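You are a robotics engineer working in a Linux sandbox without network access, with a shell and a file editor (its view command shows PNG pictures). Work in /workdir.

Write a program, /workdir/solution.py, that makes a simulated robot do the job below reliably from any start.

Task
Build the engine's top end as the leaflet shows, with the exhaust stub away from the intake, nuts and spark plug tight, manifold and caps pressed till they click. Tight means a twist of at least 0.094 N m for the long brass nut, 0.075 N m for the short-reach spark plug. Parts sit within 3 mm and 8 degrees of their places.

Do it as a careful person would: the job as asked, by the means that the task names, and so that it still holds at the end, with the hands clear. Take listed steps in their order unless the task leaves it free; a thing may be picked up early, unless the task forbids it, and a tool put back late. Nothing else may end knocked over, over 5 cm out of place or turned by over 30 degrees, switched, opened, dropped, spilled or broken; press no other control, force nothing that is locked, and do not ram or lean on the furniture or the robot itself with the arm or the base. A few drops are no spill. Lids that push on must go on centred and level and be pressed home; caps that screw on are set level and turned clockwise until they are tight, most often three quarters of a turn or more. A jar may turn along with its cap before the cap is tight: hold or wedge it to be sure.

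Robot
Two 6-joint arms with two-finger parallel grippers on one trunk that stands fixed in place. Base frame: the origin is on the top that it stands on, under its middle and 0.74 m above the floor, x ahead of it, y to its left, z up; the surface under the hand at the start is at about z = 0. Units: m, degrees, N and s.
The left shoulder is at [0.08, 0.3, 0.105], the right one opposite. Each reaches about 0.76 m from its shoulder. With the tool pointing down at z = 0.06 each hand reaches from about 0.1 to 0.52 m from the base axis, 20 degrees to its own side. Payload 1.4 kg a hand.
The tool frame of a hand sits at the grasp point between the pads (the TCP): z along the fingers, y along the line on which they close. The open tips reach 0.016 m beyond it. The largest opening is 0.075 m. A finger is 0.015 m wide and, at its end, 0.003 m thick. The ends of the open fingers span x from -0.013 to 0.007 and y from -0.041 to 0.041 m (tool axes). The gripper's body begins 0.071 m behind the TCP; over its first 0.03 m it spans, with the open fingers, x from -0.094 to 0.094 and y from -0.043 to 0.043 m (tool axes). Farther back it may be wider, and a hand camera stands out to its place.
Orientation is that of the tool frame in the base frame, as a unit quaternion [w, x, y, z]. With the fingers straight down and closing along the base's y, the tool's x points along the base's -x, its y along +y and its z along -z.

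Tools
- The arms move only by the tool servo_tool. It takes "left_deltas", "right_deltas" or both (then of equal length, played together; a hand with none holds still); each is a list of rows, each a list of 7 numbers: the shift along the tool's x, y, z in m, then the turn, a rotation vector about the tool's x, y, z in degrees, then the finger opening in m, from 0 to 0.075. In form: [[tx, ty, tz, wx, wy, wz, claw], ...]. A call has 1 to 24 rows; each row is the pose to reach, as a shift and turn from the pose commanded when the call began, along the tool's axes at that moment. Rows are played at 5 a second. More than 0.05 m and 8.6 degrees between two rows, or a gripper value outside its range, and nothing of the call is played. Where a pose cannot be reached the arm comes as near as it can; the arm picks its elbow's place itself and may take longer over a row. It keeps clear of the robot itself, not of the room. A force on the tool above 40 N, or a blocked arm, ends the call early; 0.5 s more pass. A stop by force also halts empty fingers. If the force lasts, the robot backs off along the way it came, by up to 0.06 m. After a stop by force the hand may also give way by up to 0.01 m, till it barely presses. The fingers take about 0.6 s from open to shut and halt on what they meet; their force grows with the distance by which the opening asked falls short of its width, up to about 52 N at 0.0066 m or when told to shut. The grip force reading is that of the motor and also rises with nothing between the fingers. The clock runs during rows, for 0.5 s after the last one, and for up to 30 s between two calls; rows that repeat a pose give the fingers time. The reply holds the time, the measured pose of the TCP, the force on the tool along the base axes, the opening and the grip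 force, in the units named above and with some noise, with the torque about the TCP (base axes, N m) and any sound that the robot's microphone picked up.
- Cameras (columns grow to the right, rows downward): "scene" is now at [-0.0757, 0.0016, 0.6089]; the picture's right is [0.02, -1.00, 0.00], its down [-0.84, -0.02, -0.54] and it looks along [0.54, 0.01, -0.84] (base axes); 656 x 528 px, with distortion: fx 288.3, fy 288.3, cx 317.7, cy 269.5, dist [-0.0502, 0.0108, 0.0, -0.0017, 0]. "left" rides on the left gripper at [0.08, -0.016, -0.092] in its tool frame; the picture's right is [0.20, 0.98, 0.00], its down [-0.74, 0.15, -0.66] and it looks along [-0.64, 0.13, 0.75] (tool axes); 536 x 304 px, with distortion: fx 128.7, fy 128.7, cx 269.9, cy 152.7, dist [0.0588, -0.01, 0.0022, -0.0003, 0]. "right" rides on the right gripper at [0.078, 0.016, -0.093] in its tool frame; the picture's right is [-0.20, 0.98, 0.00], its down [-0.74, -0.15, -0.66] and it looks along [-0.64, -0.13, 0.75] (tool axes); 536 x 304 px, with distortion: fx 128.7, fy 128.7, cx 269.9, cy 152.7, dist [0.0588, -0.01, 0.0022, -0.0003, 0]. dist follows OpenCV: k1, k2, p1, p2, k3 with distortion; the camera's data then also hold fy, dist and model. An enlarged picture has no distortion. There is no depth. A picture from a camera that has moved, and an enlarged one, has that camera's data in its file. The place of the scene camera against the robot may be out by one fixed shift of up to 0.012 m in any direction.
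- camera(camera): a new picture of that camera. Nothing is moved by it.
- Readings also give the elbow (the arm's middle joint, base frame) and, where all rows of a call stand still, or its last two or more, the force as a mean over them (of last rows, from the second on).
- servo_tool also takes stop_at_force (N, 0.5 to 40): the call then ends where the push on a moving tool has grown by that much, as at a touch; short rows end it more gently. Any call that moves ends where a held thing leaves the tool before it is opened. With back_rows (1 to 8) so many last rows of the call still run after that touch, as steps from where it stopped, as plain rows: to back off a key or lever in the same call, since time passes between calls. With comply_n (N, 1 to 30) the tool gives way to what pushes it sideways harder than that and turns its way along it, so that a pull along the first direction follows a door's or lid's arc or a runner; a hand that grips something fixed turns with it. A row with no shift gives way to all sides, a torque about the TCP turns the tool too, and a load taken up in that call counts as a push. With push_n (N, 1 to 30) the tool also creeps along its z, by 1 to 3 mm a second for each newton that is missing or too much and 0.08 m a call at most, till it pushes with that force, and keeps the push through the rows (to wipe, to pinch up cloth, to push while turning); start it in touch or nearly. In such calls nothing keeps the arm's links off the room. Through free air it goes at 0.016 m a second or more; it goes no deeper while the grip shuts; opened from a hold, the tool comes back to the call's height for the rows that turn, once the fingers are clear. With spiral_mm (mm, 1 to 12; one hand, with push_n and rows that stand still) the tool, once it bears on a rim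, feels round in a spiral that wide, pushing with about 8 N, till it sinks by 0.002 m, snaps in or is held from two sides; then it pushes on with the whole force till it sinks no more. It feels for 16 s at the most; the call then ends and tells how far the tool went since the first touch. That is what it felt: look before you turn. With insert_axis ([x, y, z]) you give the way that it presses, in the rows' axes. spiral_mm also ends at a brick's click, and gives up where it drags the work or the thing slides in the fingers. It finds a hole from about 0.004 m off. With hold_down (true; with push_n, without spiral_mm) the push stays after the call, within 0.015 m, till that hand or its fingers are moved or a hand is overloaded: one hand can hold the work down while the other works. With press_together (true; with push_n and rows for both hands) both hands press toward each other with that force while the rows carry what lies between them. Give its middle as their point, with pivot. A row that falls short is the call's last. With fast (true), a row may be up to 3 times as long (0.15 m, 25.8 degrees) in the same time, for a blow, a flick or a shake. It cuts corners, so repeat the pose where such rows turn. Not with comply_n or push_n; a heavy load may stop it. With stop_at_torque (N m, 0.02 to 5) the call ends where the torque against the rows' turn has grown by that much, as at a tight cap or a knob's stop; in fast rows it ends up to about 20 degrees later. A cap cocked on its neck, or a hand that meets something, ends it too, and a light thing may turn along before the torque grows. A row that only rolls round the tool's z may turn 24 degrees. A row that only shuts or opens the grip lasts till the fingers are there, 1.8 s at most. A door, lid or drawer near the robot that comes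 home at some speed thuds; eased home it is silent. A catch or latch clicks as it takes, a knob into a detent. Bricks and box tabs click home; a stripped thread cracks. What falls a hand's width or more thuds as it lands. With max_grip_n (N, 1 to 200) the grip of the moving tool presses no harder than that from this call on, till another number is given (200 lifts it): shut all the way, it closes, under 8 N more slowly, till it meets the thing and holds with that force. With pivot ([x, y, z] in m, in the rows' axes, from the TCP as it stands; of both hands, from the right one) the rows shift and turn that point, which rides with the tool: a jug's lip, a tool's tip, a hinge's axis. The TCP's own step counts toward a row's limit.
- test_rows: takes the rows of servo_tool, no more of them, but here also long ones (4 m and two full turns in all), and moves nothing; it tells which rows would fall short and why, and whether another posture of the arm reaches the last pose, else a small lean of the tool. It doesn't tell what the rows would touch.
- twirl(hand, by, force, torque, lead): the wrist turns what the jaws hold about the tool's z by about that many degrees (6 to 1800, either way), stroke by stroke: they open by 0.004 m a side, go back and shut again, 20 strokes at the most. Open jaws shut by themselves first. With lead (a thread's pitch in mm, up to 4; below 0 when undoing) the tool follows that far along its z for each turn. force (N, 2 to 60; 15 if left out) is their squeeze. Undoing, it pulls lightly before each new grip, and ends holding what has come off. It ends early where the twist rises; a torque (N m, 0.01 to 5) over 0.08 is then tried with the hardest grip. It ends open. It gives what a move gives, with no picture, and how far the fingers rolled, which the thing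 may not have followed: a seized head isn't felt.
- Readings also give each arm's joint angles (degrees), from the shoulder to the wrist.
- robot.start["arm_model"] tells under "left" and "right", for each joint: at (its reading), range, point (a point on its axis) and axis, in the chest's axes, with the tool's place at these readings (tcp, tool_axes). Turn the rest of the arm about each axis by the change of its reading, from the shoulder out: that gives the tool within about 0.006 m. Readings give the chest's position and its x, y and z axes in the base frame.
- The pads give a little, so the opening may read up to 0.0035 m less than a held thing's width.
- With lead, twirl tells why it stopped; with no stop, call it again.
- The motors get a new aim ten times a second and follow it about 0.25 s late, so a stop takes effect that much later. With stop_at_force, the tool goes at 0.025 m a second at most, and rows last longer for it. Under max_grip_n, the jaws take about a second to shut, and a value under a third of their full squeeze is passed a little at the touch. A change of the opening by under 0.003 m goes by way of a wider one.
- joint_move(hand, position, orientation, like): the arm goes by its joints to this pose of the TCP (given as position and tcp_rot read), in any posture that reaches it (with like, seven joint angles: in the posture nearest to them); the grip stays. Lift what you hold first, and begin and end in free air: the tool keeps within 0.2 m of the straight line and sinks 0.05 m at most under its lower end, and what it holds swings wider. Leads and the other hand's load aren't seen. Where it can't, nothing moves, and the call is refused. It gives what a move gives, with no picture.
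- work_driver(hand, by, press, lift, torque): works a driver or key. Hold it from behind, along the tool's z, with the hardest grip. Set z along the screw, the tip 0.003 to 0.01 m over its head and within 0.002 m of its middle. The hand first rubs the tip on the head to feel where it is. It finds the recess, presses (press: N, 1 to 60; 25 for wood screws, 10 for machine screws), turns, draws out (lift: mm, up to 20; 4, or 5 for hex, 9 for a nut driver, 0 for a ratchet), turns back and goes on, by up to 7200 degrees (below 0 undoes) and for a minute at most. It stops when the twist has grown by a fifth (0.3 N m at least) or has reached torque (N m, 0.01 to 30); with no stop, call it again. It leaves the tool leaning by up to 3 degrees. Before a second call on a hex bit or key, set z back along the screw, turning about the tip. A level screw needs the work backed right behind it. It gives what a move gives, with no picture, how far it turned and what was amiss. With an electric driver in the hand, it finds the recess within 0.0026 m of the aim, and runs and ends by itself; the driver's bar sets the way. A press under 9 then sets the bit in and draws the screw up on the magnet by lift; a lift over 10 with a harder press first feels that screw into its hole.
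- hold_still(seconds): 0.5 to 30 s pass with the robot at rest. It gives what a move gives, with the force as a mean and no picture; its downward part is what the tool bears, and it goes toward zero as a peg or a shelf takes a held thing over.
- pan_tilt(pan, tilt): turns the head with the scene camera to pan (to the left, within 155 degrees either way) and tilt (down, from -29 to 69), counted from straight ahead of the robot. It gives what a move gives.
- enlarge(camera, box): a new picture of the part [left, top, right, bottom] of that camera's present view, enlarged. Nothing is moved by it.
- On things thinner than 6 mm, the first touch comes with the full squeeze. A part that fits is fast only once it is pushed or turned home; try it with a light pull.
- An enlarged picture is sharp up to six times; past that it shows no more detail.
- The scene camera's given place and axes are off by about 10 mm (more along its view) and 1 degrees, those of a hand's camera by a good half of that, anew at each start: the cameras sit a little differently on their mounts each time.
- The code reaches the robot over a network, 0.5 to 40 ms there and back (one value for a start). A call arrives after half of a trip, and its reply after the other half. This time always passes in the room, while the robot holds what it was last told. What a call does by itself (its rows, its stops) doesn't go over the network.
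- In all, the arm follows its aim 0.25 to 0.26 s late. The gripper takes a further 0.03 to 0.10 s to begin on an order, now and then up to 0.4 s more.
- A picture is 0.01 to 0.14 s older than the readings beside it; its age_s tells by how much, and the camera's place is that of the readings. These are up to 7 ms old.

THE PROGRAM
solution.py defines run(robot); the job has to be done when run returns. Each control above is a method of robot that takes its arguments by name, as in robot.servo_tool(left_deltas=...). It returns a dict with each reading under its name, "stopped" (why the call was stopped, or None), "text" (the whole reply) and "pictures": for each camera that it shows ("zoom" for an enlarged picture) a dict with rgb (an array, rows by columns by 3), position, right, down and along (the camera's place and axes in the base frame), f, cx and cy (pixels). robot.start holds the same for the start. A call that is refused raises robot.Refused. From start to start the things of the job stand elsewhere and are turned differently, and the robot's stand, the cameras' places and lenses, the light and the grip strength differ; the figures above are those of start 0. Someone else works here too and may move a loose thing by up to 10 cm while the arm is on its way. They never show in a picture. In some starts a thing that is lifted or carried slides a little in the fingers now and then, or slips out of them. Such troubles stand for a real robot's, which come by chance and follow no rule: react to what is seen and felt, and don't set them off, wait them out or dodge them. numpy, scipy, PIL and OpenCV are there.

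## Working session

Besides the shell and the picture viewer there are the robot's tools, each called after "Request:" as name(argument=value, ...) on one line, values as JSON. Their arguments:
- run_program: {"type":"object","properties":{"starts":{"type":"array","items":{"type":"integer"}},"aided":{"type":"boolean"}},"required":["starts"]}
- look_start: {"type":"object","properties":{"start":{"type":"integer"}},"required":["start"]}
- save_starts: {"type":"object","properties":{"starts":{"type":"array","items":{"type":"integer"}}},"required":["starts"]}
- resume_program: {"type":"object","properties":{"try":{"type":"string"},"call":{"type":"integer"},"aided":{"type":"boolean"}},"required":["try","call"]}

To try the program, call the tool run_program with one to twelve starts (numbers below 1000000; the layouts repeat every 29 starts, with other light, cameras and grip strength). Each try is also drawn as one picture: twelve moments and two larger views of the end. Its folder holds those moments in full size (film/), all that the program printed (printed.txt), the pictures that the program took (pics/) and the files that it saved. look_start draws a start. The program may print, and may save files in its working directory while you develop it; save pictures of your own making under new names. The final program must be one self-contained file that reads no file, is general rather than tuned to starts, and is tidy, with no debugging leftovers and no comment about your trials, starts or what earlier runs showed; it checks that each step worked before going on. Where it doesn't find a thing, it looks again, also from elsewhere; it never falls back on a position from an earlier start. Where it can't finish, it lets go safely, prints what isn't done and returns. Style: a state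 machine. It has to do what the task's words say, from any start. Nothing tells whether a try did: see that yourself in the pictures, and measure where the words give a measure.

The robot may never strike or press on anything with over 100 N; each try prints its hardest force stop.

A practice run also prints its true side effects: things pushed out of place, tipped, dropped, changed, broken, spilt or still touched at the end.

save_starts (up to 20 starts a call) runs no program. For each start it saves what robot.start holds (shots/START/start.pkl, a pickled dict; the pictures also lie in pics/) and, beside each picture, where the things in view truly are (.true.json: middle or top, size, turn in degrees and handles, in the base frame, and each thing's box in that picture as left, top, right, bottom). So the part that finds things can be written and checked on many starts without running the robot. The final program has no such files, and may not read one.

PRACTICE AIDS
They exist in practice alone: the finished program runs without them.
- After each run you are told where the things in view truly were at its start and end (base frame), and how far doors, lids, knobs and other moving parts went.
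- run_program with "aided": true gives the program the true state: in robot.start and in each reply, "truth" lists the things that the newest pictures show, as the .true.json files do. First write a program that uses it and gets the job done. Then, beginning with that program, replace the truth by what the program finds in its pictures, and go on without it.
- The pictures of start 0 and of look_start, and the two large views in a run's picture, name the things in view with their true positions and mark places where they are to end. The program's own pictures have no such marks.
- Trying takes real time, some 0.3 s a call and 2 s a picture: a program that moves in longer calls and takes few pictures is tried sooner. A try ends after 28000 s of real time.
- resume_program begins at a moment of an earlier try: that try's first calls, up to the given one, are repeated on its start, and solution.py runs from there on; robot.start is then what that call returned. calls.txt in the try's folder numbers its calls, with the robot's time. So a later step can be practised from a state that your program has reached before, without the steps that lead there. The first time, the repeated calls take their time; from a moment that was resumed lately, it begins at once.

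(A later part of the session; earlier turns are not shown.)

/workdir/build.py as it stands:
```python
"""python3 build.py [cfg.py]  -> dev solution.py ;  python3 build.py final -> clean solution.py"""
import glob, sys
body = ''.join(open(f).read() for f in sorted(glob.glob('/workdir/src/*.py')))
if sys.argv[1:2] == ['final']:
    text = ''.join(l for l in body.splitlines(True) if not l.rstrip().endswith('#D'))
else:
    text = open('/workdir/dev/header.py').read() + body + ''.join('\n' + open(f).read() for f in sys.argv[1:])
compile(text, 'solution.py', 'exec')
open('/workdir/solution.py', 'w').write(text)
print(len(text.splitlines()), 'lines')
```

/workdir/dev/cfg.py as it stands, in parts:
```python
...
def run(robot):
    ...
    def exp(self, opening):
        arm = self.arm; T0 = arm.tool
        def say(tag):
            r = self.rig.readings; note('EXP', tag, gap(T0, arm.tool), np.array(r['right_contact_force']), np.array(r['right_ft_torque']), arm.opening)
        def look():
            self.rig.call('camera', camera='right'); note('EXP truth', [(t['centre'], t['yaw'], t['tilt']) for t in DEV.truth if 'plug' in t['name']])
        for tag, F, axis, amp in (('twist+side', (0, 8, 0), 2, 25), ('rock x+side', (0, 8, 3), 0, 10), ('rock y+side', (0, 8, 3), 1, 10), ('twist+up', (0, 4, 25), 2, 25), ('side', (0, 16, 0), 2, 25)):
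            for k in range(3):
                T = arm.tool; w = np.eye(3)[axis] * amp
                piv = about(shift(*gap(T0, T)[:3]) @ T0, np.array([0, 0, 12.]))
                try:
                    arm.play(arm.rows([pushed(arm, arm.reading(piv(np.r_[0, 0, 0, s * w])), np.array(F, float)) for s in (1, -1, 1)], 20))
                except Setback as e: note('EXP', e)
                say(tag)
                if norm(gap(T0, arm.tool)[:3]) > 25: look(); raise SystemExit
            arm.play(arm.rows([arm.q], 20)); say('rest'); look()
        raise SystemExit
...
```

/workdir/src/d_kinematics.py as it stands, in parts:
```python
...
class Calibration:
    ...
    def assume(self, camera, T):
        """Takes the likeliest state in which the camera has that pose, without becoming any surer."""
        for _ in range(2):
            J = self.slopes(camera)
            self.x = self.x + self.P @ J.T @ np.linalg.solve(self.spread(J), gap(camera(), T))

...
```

Request:
resume_program(try="025_start38", call=73, aided=true)

```text
start 38: the program ran to its end; ended at 165 s after 12 calls; force stops 0; side effects: none; picture: runs/026_start38/film.png
truly, at the start (base frame, m): hollow dowel middle [0.357, -0.296, 0.019], turned 29.0 degrees; hollow dowel middle [0.4, 0.063, 0.01], turned -35.0 degrees; green base gasket middle [0.261, 0.232, 0.018], turned -88.0 degrees; finned cylinder middle [0.442, 0.199, 0.028], turned 68.0 degrees; copper head gasket middle [0.281, 0.329, 0.018], turned -95.0 degrees; cylinder head middle [0.509, 0.342, 0.012], turned -12.0 degrees; thick head washer middle [0.345, 0.354, 0.019], turned -91.0 degrees; thick head washer middle [0.345, 0.309, 0.019], turned -90.0 degrees; thick head washer middle [0.345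, 0.267, 0.019], turned -92.0 degrees; thick head washer middle [0.333, 0.235, 0.014], turned -88.0 degrees; reed valve middle [0.364, -0.224, 0.027], turned -161.0 degrees; long brass nut middle [0.114, -0.238, 0.009], turned -138.0 degrees; long brass nut middle [0.496, -0.235, 0.009], turned 6.0 degrees; long brass nut middle [0.49, -0.346, 0.009], turned -37.0 degrees; long brass nut middle [0.123, -0.057, 0.009], turned -11.0 degrees; short-reach spark plug middle [0.054, -0.207, 0.048], turned 14.0 degrees
truly, at the end (base frame, m): hollow dowel middle [0.357, -0.296, 0.019], turned 29.0 degrees; hollow dowel middle [0.4, 0.063, 0.01], turned -35.0 degrees; green base gasket middle [0.261, 0.232, 0.018], turned -88.0 degrees; finned cylinder middle [0.442, 0.199, 0.028], turned 68.0 degrees; copper head gasket middle [0.281, 0.329, 0.018], turned -95.0 degrees; cylinder head middle [0.509, 0.342, 0.012], turned -12.0 degrees; thick head washer middle [0.345, 0.354, 0.019], turned -91.0 degrees; thick head washer middle [0.345, 0.309, 0.019], turned -90.0 degrees; thick head washer middle [0.345, 0.267, 0.019], turned -92.0 degrees; thick head washer middle [0.333, 0.235, 0.014], turned -88.0 degrees; reed valve middle [0.364, -0.224, 0.027], turned -161.0 degrees; long brass nut middle [0.114, -0.238, 0.009], turned -138.0 degrees; long brass nut middle [0.496, -0.235, 0.009], turned 6.0 degrees; long brass nut middle [0.49, -0.346, 0.009], turned -37.0 degrees; long brass nut middle [0.123, -0.057, 0.009], turned -11.0 degrees; short-reach spark plug middle [0.055, -0.208, 0.048], turned 13.0 degrees
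```

```bash
cd /workdir && ls runs | tail -2; grep EXP runs/026*/notes.txt | cut -c1-220
```

```text
025_start9
026_start38
82 162s EXP twist+side [4.90 6.31 -0.06 1.17 -1.85 23.6] [3.20 -9.00 -5.60] [0.28 0.30 -0.19] 10.90
84 165s EXP stopped in row 7 (right hand): the held thing left the tool; the commanded pose is now the measured one
84 165s EXP twist+side [9.92 33.0 3.89 7.16 -1.43 -3.06] [-1.00 -0.80 -0.80] [-0.01 -0.03 -0.04] 0.00
85 165s EXP truth [([0.055, -0.208, 0.048], 13.0, 3)]
```

```bash
cd /workdir && python3 - <<'E'
s=open('dev/cfg.py').read()
a=s.index("(('twist+side'"); b=s.index(":\n            for k in range(3)")
s=s[:a]+"(('rock y', (0, 3, 0), 1, 12), ('rock y+up', (0, 3, 20), 1, 12), ('push x', (18, 3, 0), 1, 1), ('push -x', (-18, 3, 0), 1, 1),('up', (0, 0, 33), 1, 4), ('side', (0, 14, 0), 1, 2), ('side+rock', (0, 14, 0), 1, 12), ('side', (0, 24, 0), 1, 2))"+s[b:]
s=s.replace("range(3):\n                T","range(2):\n                T").replace("> 25: look()","> 35 or arm.opening < 3: look()")
open('dev/cfg.py','w').write(s)
E
python3 build.py dev/cfg.py
```

```text
2727 lines
```

Request:
resume_program(try="025_start38", call=73, aided=true)

```text
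start 38: the program ran to its end; ended at 201 s after 43 calls; force stops 1, the hardest at 46 N; side effects: te plug is still touched; picture: runs/027_start38/film.png
truly, at the start (base frame, m): hollow dowel middle [0.357, -0.296, 0.019], turned 29.0 degrees; hollow dowel middle [0.4, 0.063, 0.01], turned -35.0 degrees; green base gasket middle [0.261, 0.232, 0.018], turned -88.0 degrees; finned cylinder middle [0.442, 0.199, 0.028], turned 68.0 degrees; copper head gasket middle [0.281, 0.329, 0.018], turned -95.0 degrees; cylinder head middle [0.509, 0.342, 0.012], turned -12.0 degrees; thick head washer middle [0.345, 0.354, 0.019], turned -91.0 degrees; thick head washer middle [0.345, 0.309, 0.019], turned -90.0 degrees; thick head washer middle [0.345, 0.267, 0.019], turned -92.0 degrees; thick head washer middle [0.333, 0.235, 0.014], turned -88.0 degrees; reed valve middle [0.364, -0.224, 0.027], turned -161.0 degrees; long brass nut middle [0.114, -0.238, 0.009], turned -138.0 degrees; long brass nut middle [0.496, -0.235, 0.009], turned 6.0 degrees; long brass nut middle [0.49, -0.346, 0.009], turned -37.0 degrees; long brass nut middle [0.123, -0.057, 0.009], turned -11.0 degrees; short-reach spark plug middle [0.054, -0.207, 0.048], turned 14.0 degrees
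truly, at the end (base frame, m): hollow dowel middle [0.357, -0.296, 0.019], turned 29.0 degrees; green base gasket middle [0.261, 0.232, 0.018], turned -88.0 degrees; finned cylinder middle [0.442, 0.199, 0.028], turned 68.0 degrees; copper head gasket middle [0.281, 0.329, 0.018], turned -95.0 degrees; cylinder head middle [0.509, 0.342, 0.012], turned -12.0 degrees; thick head washer middle [0.345, 0.354, 0.019], turned -91.0 degrees; thick head washer middle [0.345, 0.309, 0.019], turned -90.0 degrees; thick head washer middle [0.345, 0.267, 0.019], turned -92.0 degrees; thick head washer middle [0.333, 0.235, 0.014], turned -88.0 degrees; reed valve middle [0.364, -0.224, 0.027], turned -161.0 degrees; long brass nut middle [0.114, -0.238, 0.009], turned -138.0 degrees; long brass nut middle [0.496, -0.235, 0.009], turned 6.0 degrees; long brass nut middle [0.49, -0.346, 0.009], turned -37.0 degrees; long brass nut middle [0.123, -0.057, 0.009], turned -11.0 degrees; short-reach spark plug middle [0.057, -0.21, 0.048], turned 13.0 degrees; orange suppressor cap middle [0.24, -0.202, 0.031], turned -171.0 degrees
```

```bash
cd /workdir && grep EXP runs/027*/notes.txt | cut -c1-190
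```

```text
82 160s EXP rock y [3.20 0.87 0.63 0.32 11.0 0.79] [-5.70 -1.50 0.50] [-0.11 -0.37 0.06] 10.90
83 162s EXP rock y [4.31 0.96 1.00 0.20 12.4 0.21] [-2.10 -2.30 0.90] [-0.09 -0.31 0.03] 11.20
84 163s EXP rest [2.76 -0.69 1.59 -0.19 12.8 0.12] [2.80 1.00 4.50] [-0.02 -0.10 0.06] 11.60
85 163s EXP truth [([0.055, -0.208, 0.048], 13.0, 3)]
86 166s EXP rock y+up [2.87 0.78 4.86 0.96 12.4 -0.26] [-3.00 -2.00 -14.8] [0.08 -0.35 -0.09] 11.20
87 168s EXP rock y+up [3.44 1.24 8.23 -0.32 12.5 -0.15] [-4.10 -5.90 -20.5] [0.20 -0.30 -0.08] 10.50
88 169s EXP rest [3.61 0.14 7.61 -0.57 12.5 0.18] [1.60 -3.30 3.20] [0.24 0.14 0.06] 10.50
89 169s EXP truth [([0.056, -0.208, 0.048], 13.0, 4)]
90 171s EXP push x [7.03 -2.41 7.55 -0.92 -0.78 0.34] [-14.3 -4.50 0.60] [0.15 0.49 0.00] 10.50
91 172s EXP push x [7.18 -2.79 7.89 -0.05 0.91 0.11] [-16.7 -4.00 0.10] [0.11 0.43 -0.01] 10.50
92 174s EXP rest [2.85 -2.02 7.74 0.27 2.42 0.15] [-2.30 -1.70 -3.80] [0.34 0.22 -0.03] 10.50
93 174s EXP truth [([0.056, -0.208, 0.048], 13.0, 4)]
94 175s EXP push -x [-1.72 2.06 7.82 1.31 2.61 0.62] [14.3 -2.70 -2.40] [0.43 -0.08 -0.03] 10.50
95 176s EXP push -x [-1.35 2.40 7.28 0.70 0.95 0.99] [14.6 -3.00 -4.50] [0.51 -0.04 -0.03] 10.50
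96 178s EXP rest [0.95 -0.38 7.45 -0.33 0.32 1.36] [3.40 -2.80 -4.30] [0.38 0.23 0.02] 10.50
97 178s EXP truth [([0.056, -0.209, 0.048], 13.0, 3)]
99 179s EXP stopped in row 3 (right hand): the force on the tool passed its limit at 46 N (the readings are from after the stop); the commanded pose is now the measured one
99 179s EXP up [2.49 -1.07 7.51 -0.12 2.70 1.06] [-0.10 0.20 -5.90] [0.33 0.26 0.00] 10.50
100 181s EXP up [2.19 -0.48 9.71 0.95 4.02 0.03] [-3.50 2.90 -33.8] [0.37 -0.18 -0.10] 10.50
101 182s EXP rest [2.99 -1.24 8.41 0.91 3.69 0.33] [3.30 -1.80 6.10] [0.22 0.21 0.13] 10.50
102 182s EXP truth [([0.056, -0.209, 0.048], 13.0, 5)]
103 184s EXP side [6.55 1.81 7.46 0.86 0.05 0.12] [0.40 -14.3 -0.60] [0.13 0.05 -0.05] 10.50
104 185s EXP side [6.95 2.26 7.53 0.14 1.45 -0.15] [-3.20 -12.5 -3.50] [0.04 -0.05 -0.13] 10.50
105 187s EXP rest [4.05 -1.27 7.93 -0.82 2.41 -0.05] [1.70 -4.90 -4.40] [0.36 0.24 0.06] 10.50
106 187s EXP truth [([0.056, -0.209, 0.048], 13.0, 5)]
107 189s EXP side+rock [9.39 2.34 7.23 0.54 10.9 0.28] [-0.50 -8.90 -0.10] [-0.11 -0.10 -0.01] 10.50
108 191s EXP side+rock [10.8 3.07 7.75 0.05 12.4 -0.04] [-1.20 -12.3 0.40] [-0.04 -0.04 -0.03] 10.50
109 193s EXP rest [7.46 -0.31 8.84 -0.60 13.4 0.26] [1.40 -1.40 1.80] [0.30 0.12 -0.02] 10.50
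110 193s EXP truth [([0.057, -0.209, 0.048], 13.0, 4)]
112 196s EXP stopped in row 11 (right hand): the arm was blocked; the commanded pose is now the measured one
112 196s EXP side [4.98 -0.71 9.21 0.15 1.49 0.11] [0.60 0.80 2.80] [0.19 0.23 -0.06] 10.50
114 200s EXP stopped in row 11 (right hand): the arm was blocked; the commanded pose is now the measured one
114 200s EXP side [4.56 -1.42 9.01 -0.04 -0.33 0.34] [-0.20 -0.80 -5.20] [0.35 0.27 -0.01] 10.50
115 200s EXP rest [4.20 -0.65 8.99 0.14 -0.26 0.29] [0.90 -0.40 -4.90] [0.27 0.27 0.03] 10.50
116 200s EXP truth [([0.057, -0.21, 0.048], 13.0, 4)]
```

```bash
cd /workdir && ls && ls src && wc -l src/* && cat dev/full.py && cat build.py && ls runs | tail -20
```

```text
build.py
dev
ed.py
kin0.py
lt.py
marks
mk.py
mont.py
mp.py
n.sh
pics
runs
shots
sm.sh
solution.py
src
src_017
src_020
src_024
start0
tmp
v.sh
a_geometry.py
b_shapes.py
c_vision.py
d_kinematics.py
e_world.py
f_seeing.py
g_robot.py
h_planning.py
i_surveying.py
j_handling.py
k_builder.py
   216 src/a_geometry.py
   247 src/b_shapes.py
   196 src/c_vision.py
   177 src/d_kinematics.py
   149 src/e_world.py
   243 src/f_seeing.py
   266 src/g_robot.py
   365 src/h_planning.py
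   153 src/i_surveying.py
   206 src/j_handling.py
   418 src/k_builder.py
  2636 total
def run(robot):
    b = Builder(robot); DEV.limit = 3900
    try:
        b.work(State.WAKE)
    except Exception: note(traceback.format_exc()); print(traceback.format_exc()[-200:])
"""python3 build.py [cfg.py]  -> dev solution.py ;  python3 build.py final -> clean solution.py"""
import glob, sys
body = ''.join(open(f).read() for f in sorted(glob.glob('/workdir/src/*.py')))
if sys.argv[1:2] == ['final']:
    text = ''.join(l for l in body.splitlines(True) if not l.rstrip().endswith('#D'))
else:
    text = open('/workdir/dev/header.py').read() + body + ''.join('\n' + open(f).read() for f in sys.argv[1:])
compile(text, 'solution.py', 'exec')
open('/workdir/solution.py', 'w').write(text)
print(len(text.splitlines()), 'lines')
023_start2
023_start3
024_start11
024_start12
024_start14
024_start15
024_start2
024_start5
024_start6
024_start7
025_start10
025_start11
025_start3
025_start33
025_start38
025_start39
025_start4
025_start9
026_start38
027_start38
```

```bash
cd /workdir && cat src/k_builder.py
```

```text
# ---------------------------------------------------------------- the state machine

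class State(enum.Enum):
    WAKE = "wake"
    SURVEY = "survey"
    SEARCH = "search"
    PEER = "peer"
    CHOOSE = "choose"
    APPROACH = "approach"
    DRAG = "drag"
    TAKE = "take"
    SET_DOWN = "set_down"
    OFFER = "offer"
    ALIGN = "align"
    ENTER = "enter"
    SLIDE = "slide"
    SCREW = "screw"
    TIGHTEN = "tighten"
    PRESS = "press"
    RELEASE = "release"
    CHECK = "check"
    REGRIP = "regrip"
    RECOVER = "recover"
    FINISH = "finish"
    DONE = "done"


class Builder:
    """Each state is the method of that name. It does one thing and returns the state to go on with."""

    PATIENCE = 14

    def __init__(self, robot):
        self.world = World()
        self.rig = Rig(robot, self.world)
        self.todo = list(STEPS)
        self.arm = self.part = self.grasp = self.stage = self.fitter = None
        self.calibrated = self.guided = self.fast = False
        self.failed, self.setbacks, self.offers, self.drags = [], [], 0, 0

    @property
    def step(self):
        return self.todo[0]

    def work(self, state):
        while state is not State.DONE:
            snapshot(self, state)  #D
            try:
                state = getattr(self, state.value)()
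            except Setback as setback:
                note("SETBACK", setback)  #D
                self.setbacks.append(str(setback))
                state = State.RECOVER
            if len(self.setbacks) >= self.PATIENCE and state is not State.DONE:
                state = State.FINISH

    # -- finding

    def wake(self):
        rig = self.rig
        for arm in rig.arms:
            arm.play(arm.rows([READY], 45))
            find_mount(arm)
            arm.play(arm.rows([PARKED], 45))
        rig.call("pan_tilt", pan=0, tilt=64)
        rig.lenses["scene"] = View(rig.call("camera", camera="scene")["pictures"]["scene"])
        find_bench(rig)
        find_leaflet(rig)
        return State.SURVEY

    def survey(self):
        world, rig = self.world, self.rig
        rig.park()
        views = scene_tiles(rig)
        for view in views:
            anchor(world, view, rig.head_pose)
        for view in views:
            view.T = rig.head_pose()
        for kind in KINDS:
            discover(world, views, kind, open_ground(world))
        world.unseen = table_spots(world)
        for view in views:
            world.unseen = world.unseen[~in_sight(view, world.unseen, world.bodies())]
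        if not self.calibrated:
            for arm in rig.arms:
                find_arm(arm)
            self.calibrated = True
        return State.SEARCH

    def search(self):
        """Looks with a hand's camera at parts that showed faintly and, while one is missing, where no picture has."""
        world, doubts = self.world, self.world.doubts
        blind = world.unseen[:0] if world.complete else world.unseen
        if not doubts and not len(blind):
            return State.CHOOSE
        views, seen = look_out(self.rig, np.array([*(part.middle for part in doubts), *blind]))
        world.unseen = np.delete(world.unseen, np.flatnonzero(seen[len(doubts):]), 0)
        note("looked", len(views), len(world.unseen))  #D
        for part in itertools.compress(doubts, seen):
            part.score = CLEAR
            if views:
                confirm(world, max(views, key=lambda view: view.inside(part.middle)), part)
        for kind in KINDS:
            discover(world, views, kind, open_ground(world))
        return State.SEARCH

    def peer(self):
        """Looks from close by at a part that seems to be beyond gripping."""
        world, part = self.world, self.part
        world.parts.remove(part)
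        if part.eye[2] < 400:
            world.mirages.append(part)
        discover(world, look_out(self.rig, part.middle[None])[0], part.kind, open_ground(world))
        return State.SEARCH

    # -- fetching

    def plan(self, parts, arms):
        """Chooses the part that is easiest to fit, and the way. Gives the cost."""
        plans = [(Planner(self.world, arms, self.step, part, self.failed).plan(part.T), part) for part in parts]
        (cost, grasp, stage), self.part = min(plans, key=lambda each: (each[0].cost, -each[1].eye[2]))
        if grasp:
            self.arm, self.grasp, self.stage = grasp.arm, grasp, stage
            note("plan", cost, self.arm.hand, grasp.lean, grasp.why, grasp.grounded, self.part.middle, stage and tilt_of(stage.T))  #D
        return cost

    def choose(self):
        if not self.todo:
            return State.FINISH
        parts = self.world.loose(self.step.kind)
        if not parts:
            self.setbacks += ["the part is nowhere to be seen"] * (self.PATIENCE // 2)
            self.world.unseen, self.world.mirages = table_spots(self.world), []
            return State.SEARCH
        cost = self.plan(parts, self.rig.arms)
        if cost > 55 and self.part.eye[2] < 400 and self.drags < 3 and dragging(self.world, self.rig.arms, self.part):
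            return State.DRAG
        if cost == math.inf:
            self.setbacks.append("there is no way to grip the part")
            return State.PEER
        return State.APPROACH

    def approach(self):
        arm, part = self.arm, self.part
        self.failed += [(arm, self.grasp.tool)] * 2
        arm.other.make_way(part.middle)
        arm.travel(arm.told(self.grasp.over(HOVER)), claw=self.grasp.opening)
        self.sight()
        del self.failed[-2:]
        if self.drags < 3 and hemmed_in(self.world, part) and dragging(self.world, [arm], part):
            return State.DRAG
        return State.TAKE if self.plan([part], [arm]) < math.inf else State.CHOOSE

    def sight(self):
        """Finds the part with the hand's camera, at once or from a little higher, or else forgets it."""
        arm, part = self.arm, self.part
        for higher in (raised(arm, arm.aim, 12), None):
            view = arm.look(part.middle, min(380.0, 1.2 * zoom_for(part.kind)))
            anchor(self.world, view, arm.camera_pose)
            confirm(self.world, view, part)
            if not part.suspect:
                return
            if higher is not None:
                arm.play(arm.rows([higher], 5) + [higher] * 4)
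        self.world.parts.remove(part)
        self.world.mirages.append(part)
        raise Setback("the part isn't where it was seen")

    def drag(self):
        """Draws or pushes a part away from what it lies against, so that the fingers get round it."""
        part = self.part
        self.drags += 1
        arm, tool, step = dragging(self.world, self.rig.arms, part)
        self.arm, middle, above = arm, part.middle, part.skin[:, 2].max() - apply(tool, TOE)[:, 2].min() + HOVER
        arm.other.make_way(middle)
        arm.travel(arm.told(shift(z=above) @ tool), claw=0)
        self.sight()
        tool = shift(*(part.middle - middle)[:2]) @ tool
        arm.settle(shift(z=above - 8) @ tool, 1.0, 3.0, 3)
        arm.move(shift(z=-2) @ tool, 5)
        arm.play([arm.bearing(shift(*share * step) @ tool, 3) for share in np.linspace(0, 1.25, round(norm(step) / 2.4))])
        note("dragged", gap(tool, arm.tool), step)  #D
        part.T, part.eye = shift(*gap(tool, arm.tool)[:2]) @ part.T, self.rig.head_pose()[:3, 3]
        arm.move(shift(*step[:2], above) @ tool, 10)
        return State.CHOOSE

    def take(self):
        arm, grasp, part = self.arm, self.grasp, self.part
        if norm(gap(arm.tool, grasp.over(HOVER))) > 25:
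            self.failed.append((arm, arm.tool))
            self.offers += 1
            if self.offers % 4:
                return State.APPROACH
            arm.travel(arm.told(grasp.over(HOVER)))
        self.failed.append((arm, grasp.tool))
        arm.claw, self.offers = grasp.opening, 0
        arm.settle(grasp.over(4), 1.0, 3.0, 3)
        if grasp.grounded:
            arm.move(shift(z=-1.5) @ grasp.tool, 8)
            arm.play([arm.bearing(grasp.tool, 5 if part.kind.height < 4 else 2)])
        else:
            arm.settle(grasp.tool, 1.2, 1.5, 2, 10)
        if gap(grasp.tool, arm.tool)[2] > 4 and grasp.snug:
            arm.play([arm.told(shift(*aside) @ grasp.tool) for aside in (*coil(2.5, 14), (0, 0))])
        if gap(grasp.tool, arm.tool)[2] > 4:
            raise Setback("a finger landed on something")
        arm.jaws(0, max_grip_n=part.kind.squeeze)
        nominal = inv(grasp_pose(grasp.hold, grasp.azimuth, grasp.lean))
        note("closed", arm.opening, gap(grasp.tool, arm.tool))  #D
        if part.kind is WASHER and 1 < arm.opening < 5:
            self.lay_flat()
        if not self.gripping:
            raise Setback("the fingers missed the part")
        self.world.parts.remove(part)
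        arm.held, arm.grip = part, nudged(nominal, gap(nominal, inv(arm.tool) @ grasp.T) * (1, 0, 1, 0, 1, 0))
        if arm.move(shift(z=16) @ grasp.tool, 8)[2] > 12.5:
            arm.move(grasp.tool)
            self.let_go(grasp.opening)
            raise Setback("what the fingers hold doesn't come up")
        arm.move(grasp.over(HOVER), 12)
        return State.SET_DOWN if self.stage else State.OFFER

    def lay_flat(self):
        """Tips over a washer that has reared up between the fingers."""
        arm, tool = self.arm, self.grasp.tool
        steps = (0, 0), (0, 4), (0, 9), (0, 9), (4, 10), (8, 12), (10, 18)
        arm.claw = 8
        arm.play([arm.told(shift(*aside * tool[:2, 1], up) @ tool) for aside, up in steps])

    @property
    def gripping(self):
        kind = self.part.kind
        return any(hold.width - 4.5 < self.arm.opening < hold.width * (1.18 if kind.period == 60 else 1.02) + 0.5
                   for hold in ([self.grasp.hold] if self.step.thread else kind.holds))

    def set_down(self):
        """Puts the part on the table, to be taken again in a better way."""
        arm, part = self.arm, self.part
        stage = self.stage or Planner(self.world, [arm], self.step, part, []).rest(self.grasp)
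        held, kind = stage.tool @ arm.grip, part.kind
        tool = shift(*(stage.T - held)[:2, 3], kind.underside(stage.T) - kind.underside(held)) @ stage.tool
        arm.other.make_way(stage.T[:3, 3])
        arm.travel(arm.told(stage.over(HOVER)))
        anchor(self.world, arm.look(stage.T[:3, 3], 220), arm.camera_pose)
        arm.settle(shift(z=gap(stage.tool, stage.over(HOVER))[2]) @ tool, 1.0, 3.0, 3)
        arm.move(shift(z=-2) @ tool, 5)
        part.T, part.eye = arm.tool @ arm.grip, arm.camera_pose()[:3, 3]
        self.let_go(stage.opening)
        arm.move(stage.over(HOVER), 10)
        return State.CHOOSE

    def let_go(self, opening):
        arm = self.arm
        arm.held = self.stage = None
        self.world.parts.append(self.part)
        arm.play([arm.q] * 4, [arm.opening - 1, arm.opening + 3.5, opening, opening], max_grip_n=200)
        if arm.opening > opening + 1.5:
            arm.jaws(arm.opening + 6)

    # -- fitting

    def place(self):
        placing = Placing(self.arm, self.step, self.arm.grip, max(self.grasp.width, self.arm.opening), self.world.solids())
        note("placing", placing.cost, yaw_of(placing.seat), placing.release, placing.swing)  #D
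        self.fitter = Fitter(self.arm, self.step, placing)
        return placing.cost < math.inf

    def offer(self):
        arm = self.arm
        self.offers += 1
        if self.offers > 8 or not self.place():
            self.setbacks.append("the part can't be fitted as it is held")
            return State.SET_DOWN
        if norm(gap(arm.tool, self.fitter.hover)) > 12:
            arm.travel(arm.told(self.fitter.hover))
            anchor(self.world, arm.look(self.step.seat[:3, 3] * (1, 1, 0.7), 220), arm.camera_pose)
        if not self.gripping:
            raise Setback("the part has slipped")
        inspect(arm)
        return State.ALIGN if self.place() and norm(gap(arm.tool, self.fitter.hover)) < 20 else State.OFFER

    def align(self):
        self.arm.settle(self.fitter.tool(self.step.entry + 3), 0.7, 1.5, 3)
        self.rig.heard.clear()
        self.fast = False
        return State.ENTER

    def onward(self, state):
        """That state if the part is on its guide; else the part is lifted to be offered again."""
        if self.guided:
            return state
        self.arm.move(self.fitter.hover, 10)
        return State.OFFER

    def enter(self):
        fitter, thread = self.fitter, self.step.thread
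        self.guided = fitter.enter(min(3.2 + 0.6 * self.offers, 5.5))
        self.guided = self.guided and (not thread or fitter.engage())
        return self.onward(State.SCREW if thread else State.SLIDE)

    def slide(self):
        release = self.fitter.placing.release
        height = self.fitter.lower(release - (0.5 if release else 4), release + 1.5)
        self.guided = self.fast = height < min(max(self.step.entry - 6, release + 2), self.step.slide[2] + 20)
        return self.onward(State.RELEASE)

    def screw(self):
        self.fitter.run_down(min(self.fitter.offset[2] + 1.5, self.step.thread.depth))
        return State.TIGHTEN

    def tighten(self):
        self.fast = any(self.fitter.tighten() for _ in range(6))
        return State.RELEASE

    def press(self):
        fitter = self.fitter
        self.fast = False
        self.fast = fitter.press(gap(fitter.seat, self.part.T)[2])
        self.arm.claw = fitter.placing.opening
        self.arm.move(fitter.hover, 10)
        return State.CHECK

    def release(self):
        arm, fitter = self.arm, self.fitter
        self.part.T = arm.tool @ arm.grip
        note("released", fitter.offset)  #D
        self.let_go(fitter.placing.opening)
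        arm.move(fitter.hover, 15)
        return State.CHECK

    def check(self):
        world, arm, part, step, seat = self.world, self.arm, self.part, self.step, self.fitter.seat
        part.T = seat
        spot, reach = part.middle + (0, 0, step.entry / 2), part.kind.radius + step.entry / 2
        least = TRACE if part.kind is DOWEL else 0.45
        views = self.rig.onlookers(arm, spot, reach) + [arm.look(part.middle, zoom_for(part.kind))]
        anchor(world, views[-1], arm.camera_pose)
        score, height = height_on_guide(world, views, part, seat, step.entry)
        if score < least:
            arm.watch()
            views = self.rig.onlookers(arm, spot, reach) + [arm.look(spot, 38000 / reach)]
            score, height = height_on_guide(world, views, part, seat, step.entry)
        if score < least:
            world.parts.remove(part)
            self.guided = False
            raise Setback("the part isn't on the engine")
        part.T = shift(z=height) @ seat
        if height > step.slide[1] + 2.5 or not self.fast:
            self.setbacks.append("the part isn't home")
            return State.REGRIP
        if step.clicks and not self.fitter.clicked:
            return State.PRESS
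        note("FITTED", part.kind.name)  #D
        part.T, part.fitted, self.guided = seat, True, False
        self.todo.pop(0)
        self.failed, self.setbacks, self.offers, self.drags = [], [], 0, 0
        return State.CHOOSE

    def regrip(self):
        """Takes hold of a part that is on its guide but not home."""
        arm, fitter, part = self.arm, self.fitter, self.part
        if norm(gap(arm.tool, fitter.hover)) > 12:
            arm.travel(arm.told(fitter.hover))
        height = part.T[2, 3] - fitter.seat[2, 3]
        arm.settle(fitter.tool(max(height, fitter.placing.release)), 1.5, 2.0, 2, 10)
        arm.jaws(0, max_grip_n=part.kind.squeeze)
        if not self.gripping:
            raise Setback("the fingers missed the part")
        self.world.parts.remove(part)
        arm.held = part
        if self.step.clicks:
            self.guided = False
            return self.onward(State.OFFER)
        return State.ENTER if height > self.step.entry - 3.5 else State.SCREW if self.step.thread else State.SLIDE

    # -- when something has gone wrong

    def recover(self):
        arm = self.arm
        if self.world.leaflet is None:
            return State.WAKE
        if arm and arm.held and self.guided:
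            return State.RELEASE
        if arm and arm.held and "left the tool" in self.setbacks[-1]:
            arm.jaws(0)
        if arm and arm.held and arm.opening < 3:
            arm.held = None
        if arm and room(arm, arm.q, self.world.solids(), arm.opening, arm.carried) < 8:
            if not arm.held:
                arm.claw = max(arm.opening + 6, self.grasp.opening if self.grasp else 0)
            higher = raised(arm, arm.q, 30)
            arm.play(arm.rows([arm.q, arm.q if higher is None else higher], 10))
        if arm and arm.other.watching and "reach" in self.setbacks[-1]:
            arm.other.park()
        if arm and arm.held:
            return State.SET_DOWN if self.stage or not self.gripping or self.offers > 2 else State.OFFER
        if self.guided:
            return State.CHECK
        return State.CHOOSE if self.world.complete and self.calibrated else State.SURVEY

    def finish(self):
        """Lets go, clears the hands and tells what isn't done."""
        endings = [self.recover] if self.setbacks else []
        endings += [lambda: self.arm and self.arm.held and (self.release if self.guided else self.set_down)()]
        for ending in endings + [arm.park for arm in self.rig.arms if self.world.leaflet is not None]:
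            try:
                ending()
            except Setback as setback:
                print("While stopping:", setback)
        if self.todo:
            print(f"Not done ({self.setbacks[-1]}):", ", ".join(step.kind.name for step in self.todo))
        return State.DONE


def run(robot):
    Builder(robot).work(State.WAKE)
```

```bash
cd /workdir && cat src/j_handling.py
```

```text
# ---------------------------------------------------------------- handling a part

def zoom_for(kind):
    return min(520.0, 12000 / kind.radius)


def coil(radius, count):
    """Level steps along a spiral that widens to a radius."""
    return [radius * ((k + 1) / count) ** 0.7 * turn(2, 54 * k)[:2, 0] for k in range(count)]


def inspect(arm):
    """Measures how the held part sits in the fingers."""
    world, kind = arm.world, arm.held.kind
    middle = apply(arm.tool @ arm.grip, kind.middle)
    views = arm.rig.onlookers(arm, middle - (0, 0, 15), kind.radius + 20)
    views.append(arm.look(middle - (0, 0, 8), zoom_for(kind)))
    anchor(world, views[-1], arm.camera_pose)
    T = arm.tool @ arm.grip
    spread = spread_in(arm.tool, (2, 0.25, 2, 0.4, 4, 0.4))
    guesses = [about(T, kind.middle)(np.r_[0, 0, 0, tilt * arm.tool[:3, 1]]) for tilt in (0, -8, 8, -18, 18)]
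    guesses = [T, follow(views[-1], kind, guesses, spread, world.bodies(), 8, views[-1].T[:3, 2])[1]]
    guesses += [shift(*depth * unit(middle - views[-1].eye)) @ guesses[1] for depth in (-9, -4, 4, 9)]
    spins = range(0, kind.period, 15) if kind.facets < kind.period <= 180 else [0]
    spread = spread + spread_in(T, (0, 0, 0, 0, 0, 8 if len(spins) > 1 else 0))
    score, T = max((match(views, kind, guess, spread, world.bodies(), 7) for guess in guesses), key=lambda e: e[0])
    score, T = max((match(views, kind, T @ turn(2, spin), spread, world.bodies()) for spin in spins), key=lambda e: e[0])
    note("inspect", score, [match([view], kind, T, spread / 99, world.bodies())[0] for view in views], gap(arm.grip, inv(arm.tool) @ T))  #D
    mark_part(views, kind, T)  #D
    if score < TRACE:
        raise Setback("the part doesn't show in the fingers")
    arm.grip = inv(arm.tool) @ facing_right(views, kind, T, world.bodies(), 10)


def height_on_guide(world, views, part, seat, entry):
    """How well the pictures show the part over its seat, and how high."""
    kind, others, heights = part.kind, world.bodies(but=part), np.arange(0, entry + 3, 1.5)
    rough = np.zeros(len(heights))
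    for (k, height), view in itertools.product(enumerate(heights), views):
        T, small = shift(z=height) @ seat, view.halved(1 if kind.radius > 30 else 0)
        points, along = outline(kind.shape, T, view.eye, others + view.near, 120)
        if len(points):
            rough[k] += len(points) * peak(small.slide(*small.trace(inv(view.T) @ T, points, along), 2))[0]
    spread = (1, 1, 2, 3, 3, 2) if kind.height < 4 else (0.5, 0.5, 2, 1, 1, 10 if kind.period == 60 else 2)
    found = []
    for height, spin in itertools.product({0, *heights[np.argsort(rough)[-3:]]}, (0, 20, 40) if kind.period == 60 else [0]):
        score, T = match(views, kind, shift(z=height) @ seat @ turn(2, spin), spread, others, 6)
        score *= max(likeness(view, kind, T, others + view.near) for view in views)
        found.append((score - 0.04 * max(0.0, norm(gap(seat, T)[:2]) - 1.2), T))
    score, T = max(found, key=lambda each: each[0])
    note("check", kind.name, score, [match([view], kind, T, [0.1] * 6, others)[0] for view in views], gap(seat, T), "home", found[0][0])  #D
    mark_part(views, kind, T)  #D
    return score, T[2, 3] - seat[2, 3]


class Fitter:
    """Moves a held part along and about the upright line through its seat."""

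    def __init__(self, arm, step, placing):
        self.arm, self.step, self.placing, self.seat = arm, step, placing, placing.seat
        self.aside = np.zeros(2)

    def tool(self, height, aside=(0, 0), yaw=0.0):
        return shift(*(self.aside + aside), height) @ self.seat @ turn(2, yaw) @ inv(self.arm.grip)

    @property
    def hover(self):
        return self.tool(self.step.entry + Placing.ABOVE)

    @property
    def offset(self):
        """Where the part is against its seat."""
        return gap(self.seat, self.arm.tool @ self.arm.grip)

    def feel(self, radius, force):
        """Feels round in a widening spiral with a push that comes and goes, so that the part doesn't stick. A part
        that fits only one way round is twisted to and fro."""
        arm, kind, height = self.arm, self.step.kind, self.offset[2]
        twist = math.degrees(0.4 * radius / kind.radius) if kind.period >= 180 else 0
        poses = [self.tool(height, aside, twist * math.sin(0.63 * k)) for k, aside in enumerate(coil(radius, 22))]
        pushes = [-0.5, force] * 11 + [force / 2] * 2
        arm.play([arm.bearing(T, push) for T, push in zip(poses + [self.tool(height - 1)] * 2, pushes)])

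    def enter(self, radius):
        """Lowers the part onto its guide, and feels for it that far round where it lands beside it."""
        arm, entry, thread = self.arm, self.step.entry, self.step.thread
        inside = entry - (0.55 * (entry - thread.depth) if thread else 3.5)
        arm.move(self.tool(entry - 5), 3)
        note("peck", self.offset, "sunk", entry - self.offset[2])  #D
        if self.offset[2] > inside:
            self.feel(radius, 4)
            note("stir", self.offset, "sunk", entry - self.offset[2])  #D
        if self.offset[2] > inside or self.astray or self.step.kind in (DOWEL, WASHER) and not self.captive():
            return False
        self.aside = self.offset[:2] * (1.0 if thread else 0.0)
        return True

    def captive(self):
        """Whether a stud holds the part back when it is tugged to both sides."""
        across, height, ends = unit(self.arm.tool[:2, 1]), self.offset[2], []
        for way in (9, -9):
            self.arm.play([self.arm.told(self.tool(height - 1, way * across))] * 2)
            ends.append(self.offset[:2] @ across)
        self.arm.move(self.tool(height, 1.5 * across))
        note("tug", ends[0] - ends[1], self.offset)  #D
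        return ends[0] - ends[1] < 10

    @property
    def astray(self):
        return norm(self.offset[:2]) > (4 if self.step.kind.radius < 30 else 6)

    def lower(self, goal, enough):
        """Slides the part toward a height till it is low enough, and shakes it where it sticks. Gives its height."""
        arm, stuck = self.arm, 0
        while self.offset[2] > enough and stuck < 5:
            before = self.offset[2]
            if stuck:
                self.feel(2.2 + stuck / 2, 3.5 + stuck / 2)
            else:
                arm.move(self.tool(max(goal, before - 14)), 7)
            note("lower", stuck, self.offset)  #D
            if self.astray:
                return math.inf
            stuck = 0 if self.offset[2] < before - (1.5 if stuck else 3) else stuck + (2 if before < self.step.slide[2] else 1)
        return self.offset[2]

    # -- parts that click

    @property
    def clicked(self):
        sounds = [sound for sound in self.arm.rig.heard if sound in ("snap", "click", "pop")]
        return bool(sounds) and sounds[-1] != "pop"

    def press(self, height):
        """Presses ever harder with the fingertips on the part, which stands free at a height, till it clicks."""
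        arm, tool = self.arm, self.tool(0)
        tip = apply(tool, (np.clip(-100 * tool[2, 0], -5.5, 5.5), 0, TIP - 1))
        tool = shift(*apply(self.seat, (0, 0, height + self.step.kind.height)) - tip) @ tool
        arm.jaws(self.step.tips)
        arm.settle(shift(z=5) @ tool, 0.8, 2.0, 3)
        arm.move(shift(z=-2) @ tool, 4)
        for force in (6, 10, 14, 18, 22):
            if not self.clicked:
                arm.play(arm.rows([arm.bearing(tool, force)], 6, 3))
                note("press", force, gap(tool, arm.tool))  #D
        arm.play(arm.rows([arm.told(tool), arm.told(shift(z=8) @ tool)], 6, 3))
        return self.clicked

    # -- parts that screw

    @property
    def stroke(self):
        """The yaws from and to which the hand turns, where possible a whole number of flats apart."""
        back, forth = self.placing.swing
        slack = (back + forth) % 60 if back + forth > 120 else 0
        return back - slack / 2, slack / 2 - forth

    def arc(self, height, start, end, step, push=0.0):
        yaws = np.linspace(start, end, 1 + math.ceil(abs(end - start) / step + 1e-3))[1:]
        return [self.arm.bearing(self.tool(height, yaw=yaw), push) for yaw in yaws]

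    def engage(self):
        """Turns the part onto its thread, and tries with a light pull whether it has taken."""
        arm, end = self.arm, self.stroke[1]
        arm.play(self.arc(self.offset[2], 0, end, 7.5, 3), max_grip_n=25)
        height = self.offset[2]
        arm.play([arm.told(self.tool(height + lift, yaw=end)) for lift in (3, 6, 6)])
        note("pull", height, self.offset, arm.opening)  #D
        taken = self.offset[2] < min(height + 3.5, self.step.thread.depth + 4.5)
        arm.play([arm.told(self.tool(self.offset[2] if taken else self.step.entry + 6, yaw=end))])
        return taken

    def swing_back(self, height, yaw, turning=(), **options):
        """After the rows that turn, opens the fingers and takes them back to the start of a stroke."""
        arm, start = self.arm, self.stroke[0]
        path = [*turning, turning[-1] if turning else arm.aim, *self.arc(height, yaw, start, 21)]
        arm.play(path, [0] * len(turning) + [self.placing.opening] * (len(path) - len(turning)), fast=True, **options)
        left = gap(arm.tool, self.tool(height, yaw=start))[:3]
        arm.trim = np.clip(arm.trim + 0.5 * left, -8, 8)
        note("swung", height, left, arm.trim)  #D

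    def run_down(self, height):
        """Spins the part down from a height, with a grip so light that it slips round it on the seat."""
        (start, end), pitch = self.stroke, self.step.thread.pitch
        self.swing_back(height, self.offset[5])
        while height > -0.1 * pitch:
            height -= pitch * (start - end) / 360
            turning = self.arc(height, start, end, 18)
            self.swing_back(height, end, [self.arm.aim, *turning, turning[-1]], max_grip_n=9)

    def tighten(self):
        """One stroke with the squeeze under which the part's corners force the fingers apart at twice the twist
        that is asked for. Gives whether they did."""
        arm, (start, end), flats = self.arm, self.stroke, self.step.kind.holds[0].width
        arm.jaws(0, max_grip_n=2.1 * self.step.thread.tight / (0.65 * flats / 1000))
        narrowest = arm.opening
        for yaw in np.arange(start, end + 11, -12):
            arm.play(self.arc(0, yaw, yaw - 12, 7))
            note("tighten", arm.opening, "lag", self.offset[5] - yaw + 12, "Mz", arm.rig.readings[arm.hand + "_ft_torque"][2], self.offset[:3])  #D
            narrowest = min(narrowest, arm.opening)
            if arm.opening > narrowest + 0.06 * flats and narrowest > flats - 3:
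                return True
        self.swing_back(0, end)
        return False
```

```bash
cd /workdir; cat dev/cfg.py; ls shots; ls runs/027_start38 runs/027_start38/pics | head -50
```

```text
DEV.limit = 900
def pushed(arm, q, F):
    f = chain(arm.hand, q); p = apply(f[-1], (0, 0, 12))
    tau = np.array([np.cross(f[j][:3, AXES[j]], p - f[j][:3, 3]) @ F for j in range(6)]) / 1000
    return q + np.degrees(tau / STIFFNESS)
def run(robot):
    b, st = restore(robot, '025_start38', 73, 'TAKE')
    def exp(self, opening):
        arm = self.arm; T0 = arm.tool
        def say(tag):
            r = self.rig.readings; note('EXP', tag, gap(T0, arm.tool), np.array(r['right_contact_force']), np.array(r['right_ft_torque']), arm.opening)
        def look():
            self.rig.call('camera', camera='right'); note('EXP truth', [(t['centre'], t['yaw'], t['tilt']) for t in DEV.truth if 'plug' in t['name']])
        for tag, F, axis, amp in (('rock y', (0, 3, 0), 1, 12), ('rock y+up', (0, 3, 20), 1, 12), ('push x', (18, 3, 0), 1, 1), ('push -x', (-18, 3, 0), 1, 1),('up', (0, 0, 33), 1, 4), ('side', (0, 14, 0), 1, 2), ('side+rock', (0, 14, 0), 1, 12), ('side', (0, 24, 0), 1, 2)):
            for k in range(2):
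                T = arm.tool; w = np.eye(3)[axis] * amp
                piv = about(shift(*gap(T0, T)[:3]) @ T0, np.array([0, 0, 12.]))
                try:
                    arm.play(arm.rows([pushed(arm, arm.reading(piv(np.r_[0, 0, 0, s * w])), np.array(F, float)) for s in (1, -1, 1)], 20))
                except Setback as e: note('EXP', e)
                say(tag)
                if norm(gap(T0, arm.tool)[:3]) > 35 or arm.opening < 3: look(); raise SystemExit
            arm.play(arm.rows([arm.q], 20)); say('rest'); look()
        raise SystemExit
    Builder.let_go = exp
    try: b.work(st)
    except SystemExit: pass
0
1
10
11
12
13
14
15
16
17
18
19
2
3
4
5
6
7
8
9
runs/027_start38:
calls.txt
film
film.png
log.txt
notes.txt
pics
printed.txt
solution.py

runs/027_start38/pics:
088_zoom.json
088_zoom.png
101_right.json
101_right.png
106_right.json
106_right.png
110_right.json
110_right.png
114_right.json
114_right.png
120_right.json
120_right.png
124_right.json
124_right.png
129_right.json
129_right.png
136_right.json
136_right.png
```

Request:
look_start(start=9)

```text
time: 0.0
left_position: [0.3987, 0.2963, 0.1188]
left_tcp_rot: [-0.007, 0.0, 1.0, -0.003]
left_contact_force: [0.8, -0.3, -0.2]
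left_ft_torque: [0.01, 0.0, 0.01]
left_grip_width: 0.075
left_grasp_force: 0.1
left_joint angles: [0.4, 25.6, 0.0, 74.7, 80.5, 89.6, 0.4]
left_elbow: [0.1939, 0.2989, 0.3429]
right_position: [0.3991, -0.2967, 0.1249]
right_tcp_rot: [-0.004, 0.001, 1.0, 0.003]
right_contact_force: [0.3, 0.1, 0.1]
right_ft_torque: [0.0, -0.01, 0.03]
right_grip_width: 0.075
right_grasp_force: 0.0
right_joint angles: [0.3, 25.6, 0.0, 73.2, 81.7, 89.7, 0.4]
right_elbow: [0.1941, -0.2989, 0.343]
chest position: [0.0003, -0.0, 0.105]
chest axes: [[1.0, 0.0, 0.0], [0.0, 1.0, 0.0], [0.0, 0.0, 1.0]]
head pan, tilt: [0.0, 58.5]
pictures: runs/028_start9/pics/000_scene.png, runs/028_start9/pics/000_right.png, runs/028_start9/pics/000_left.png
```

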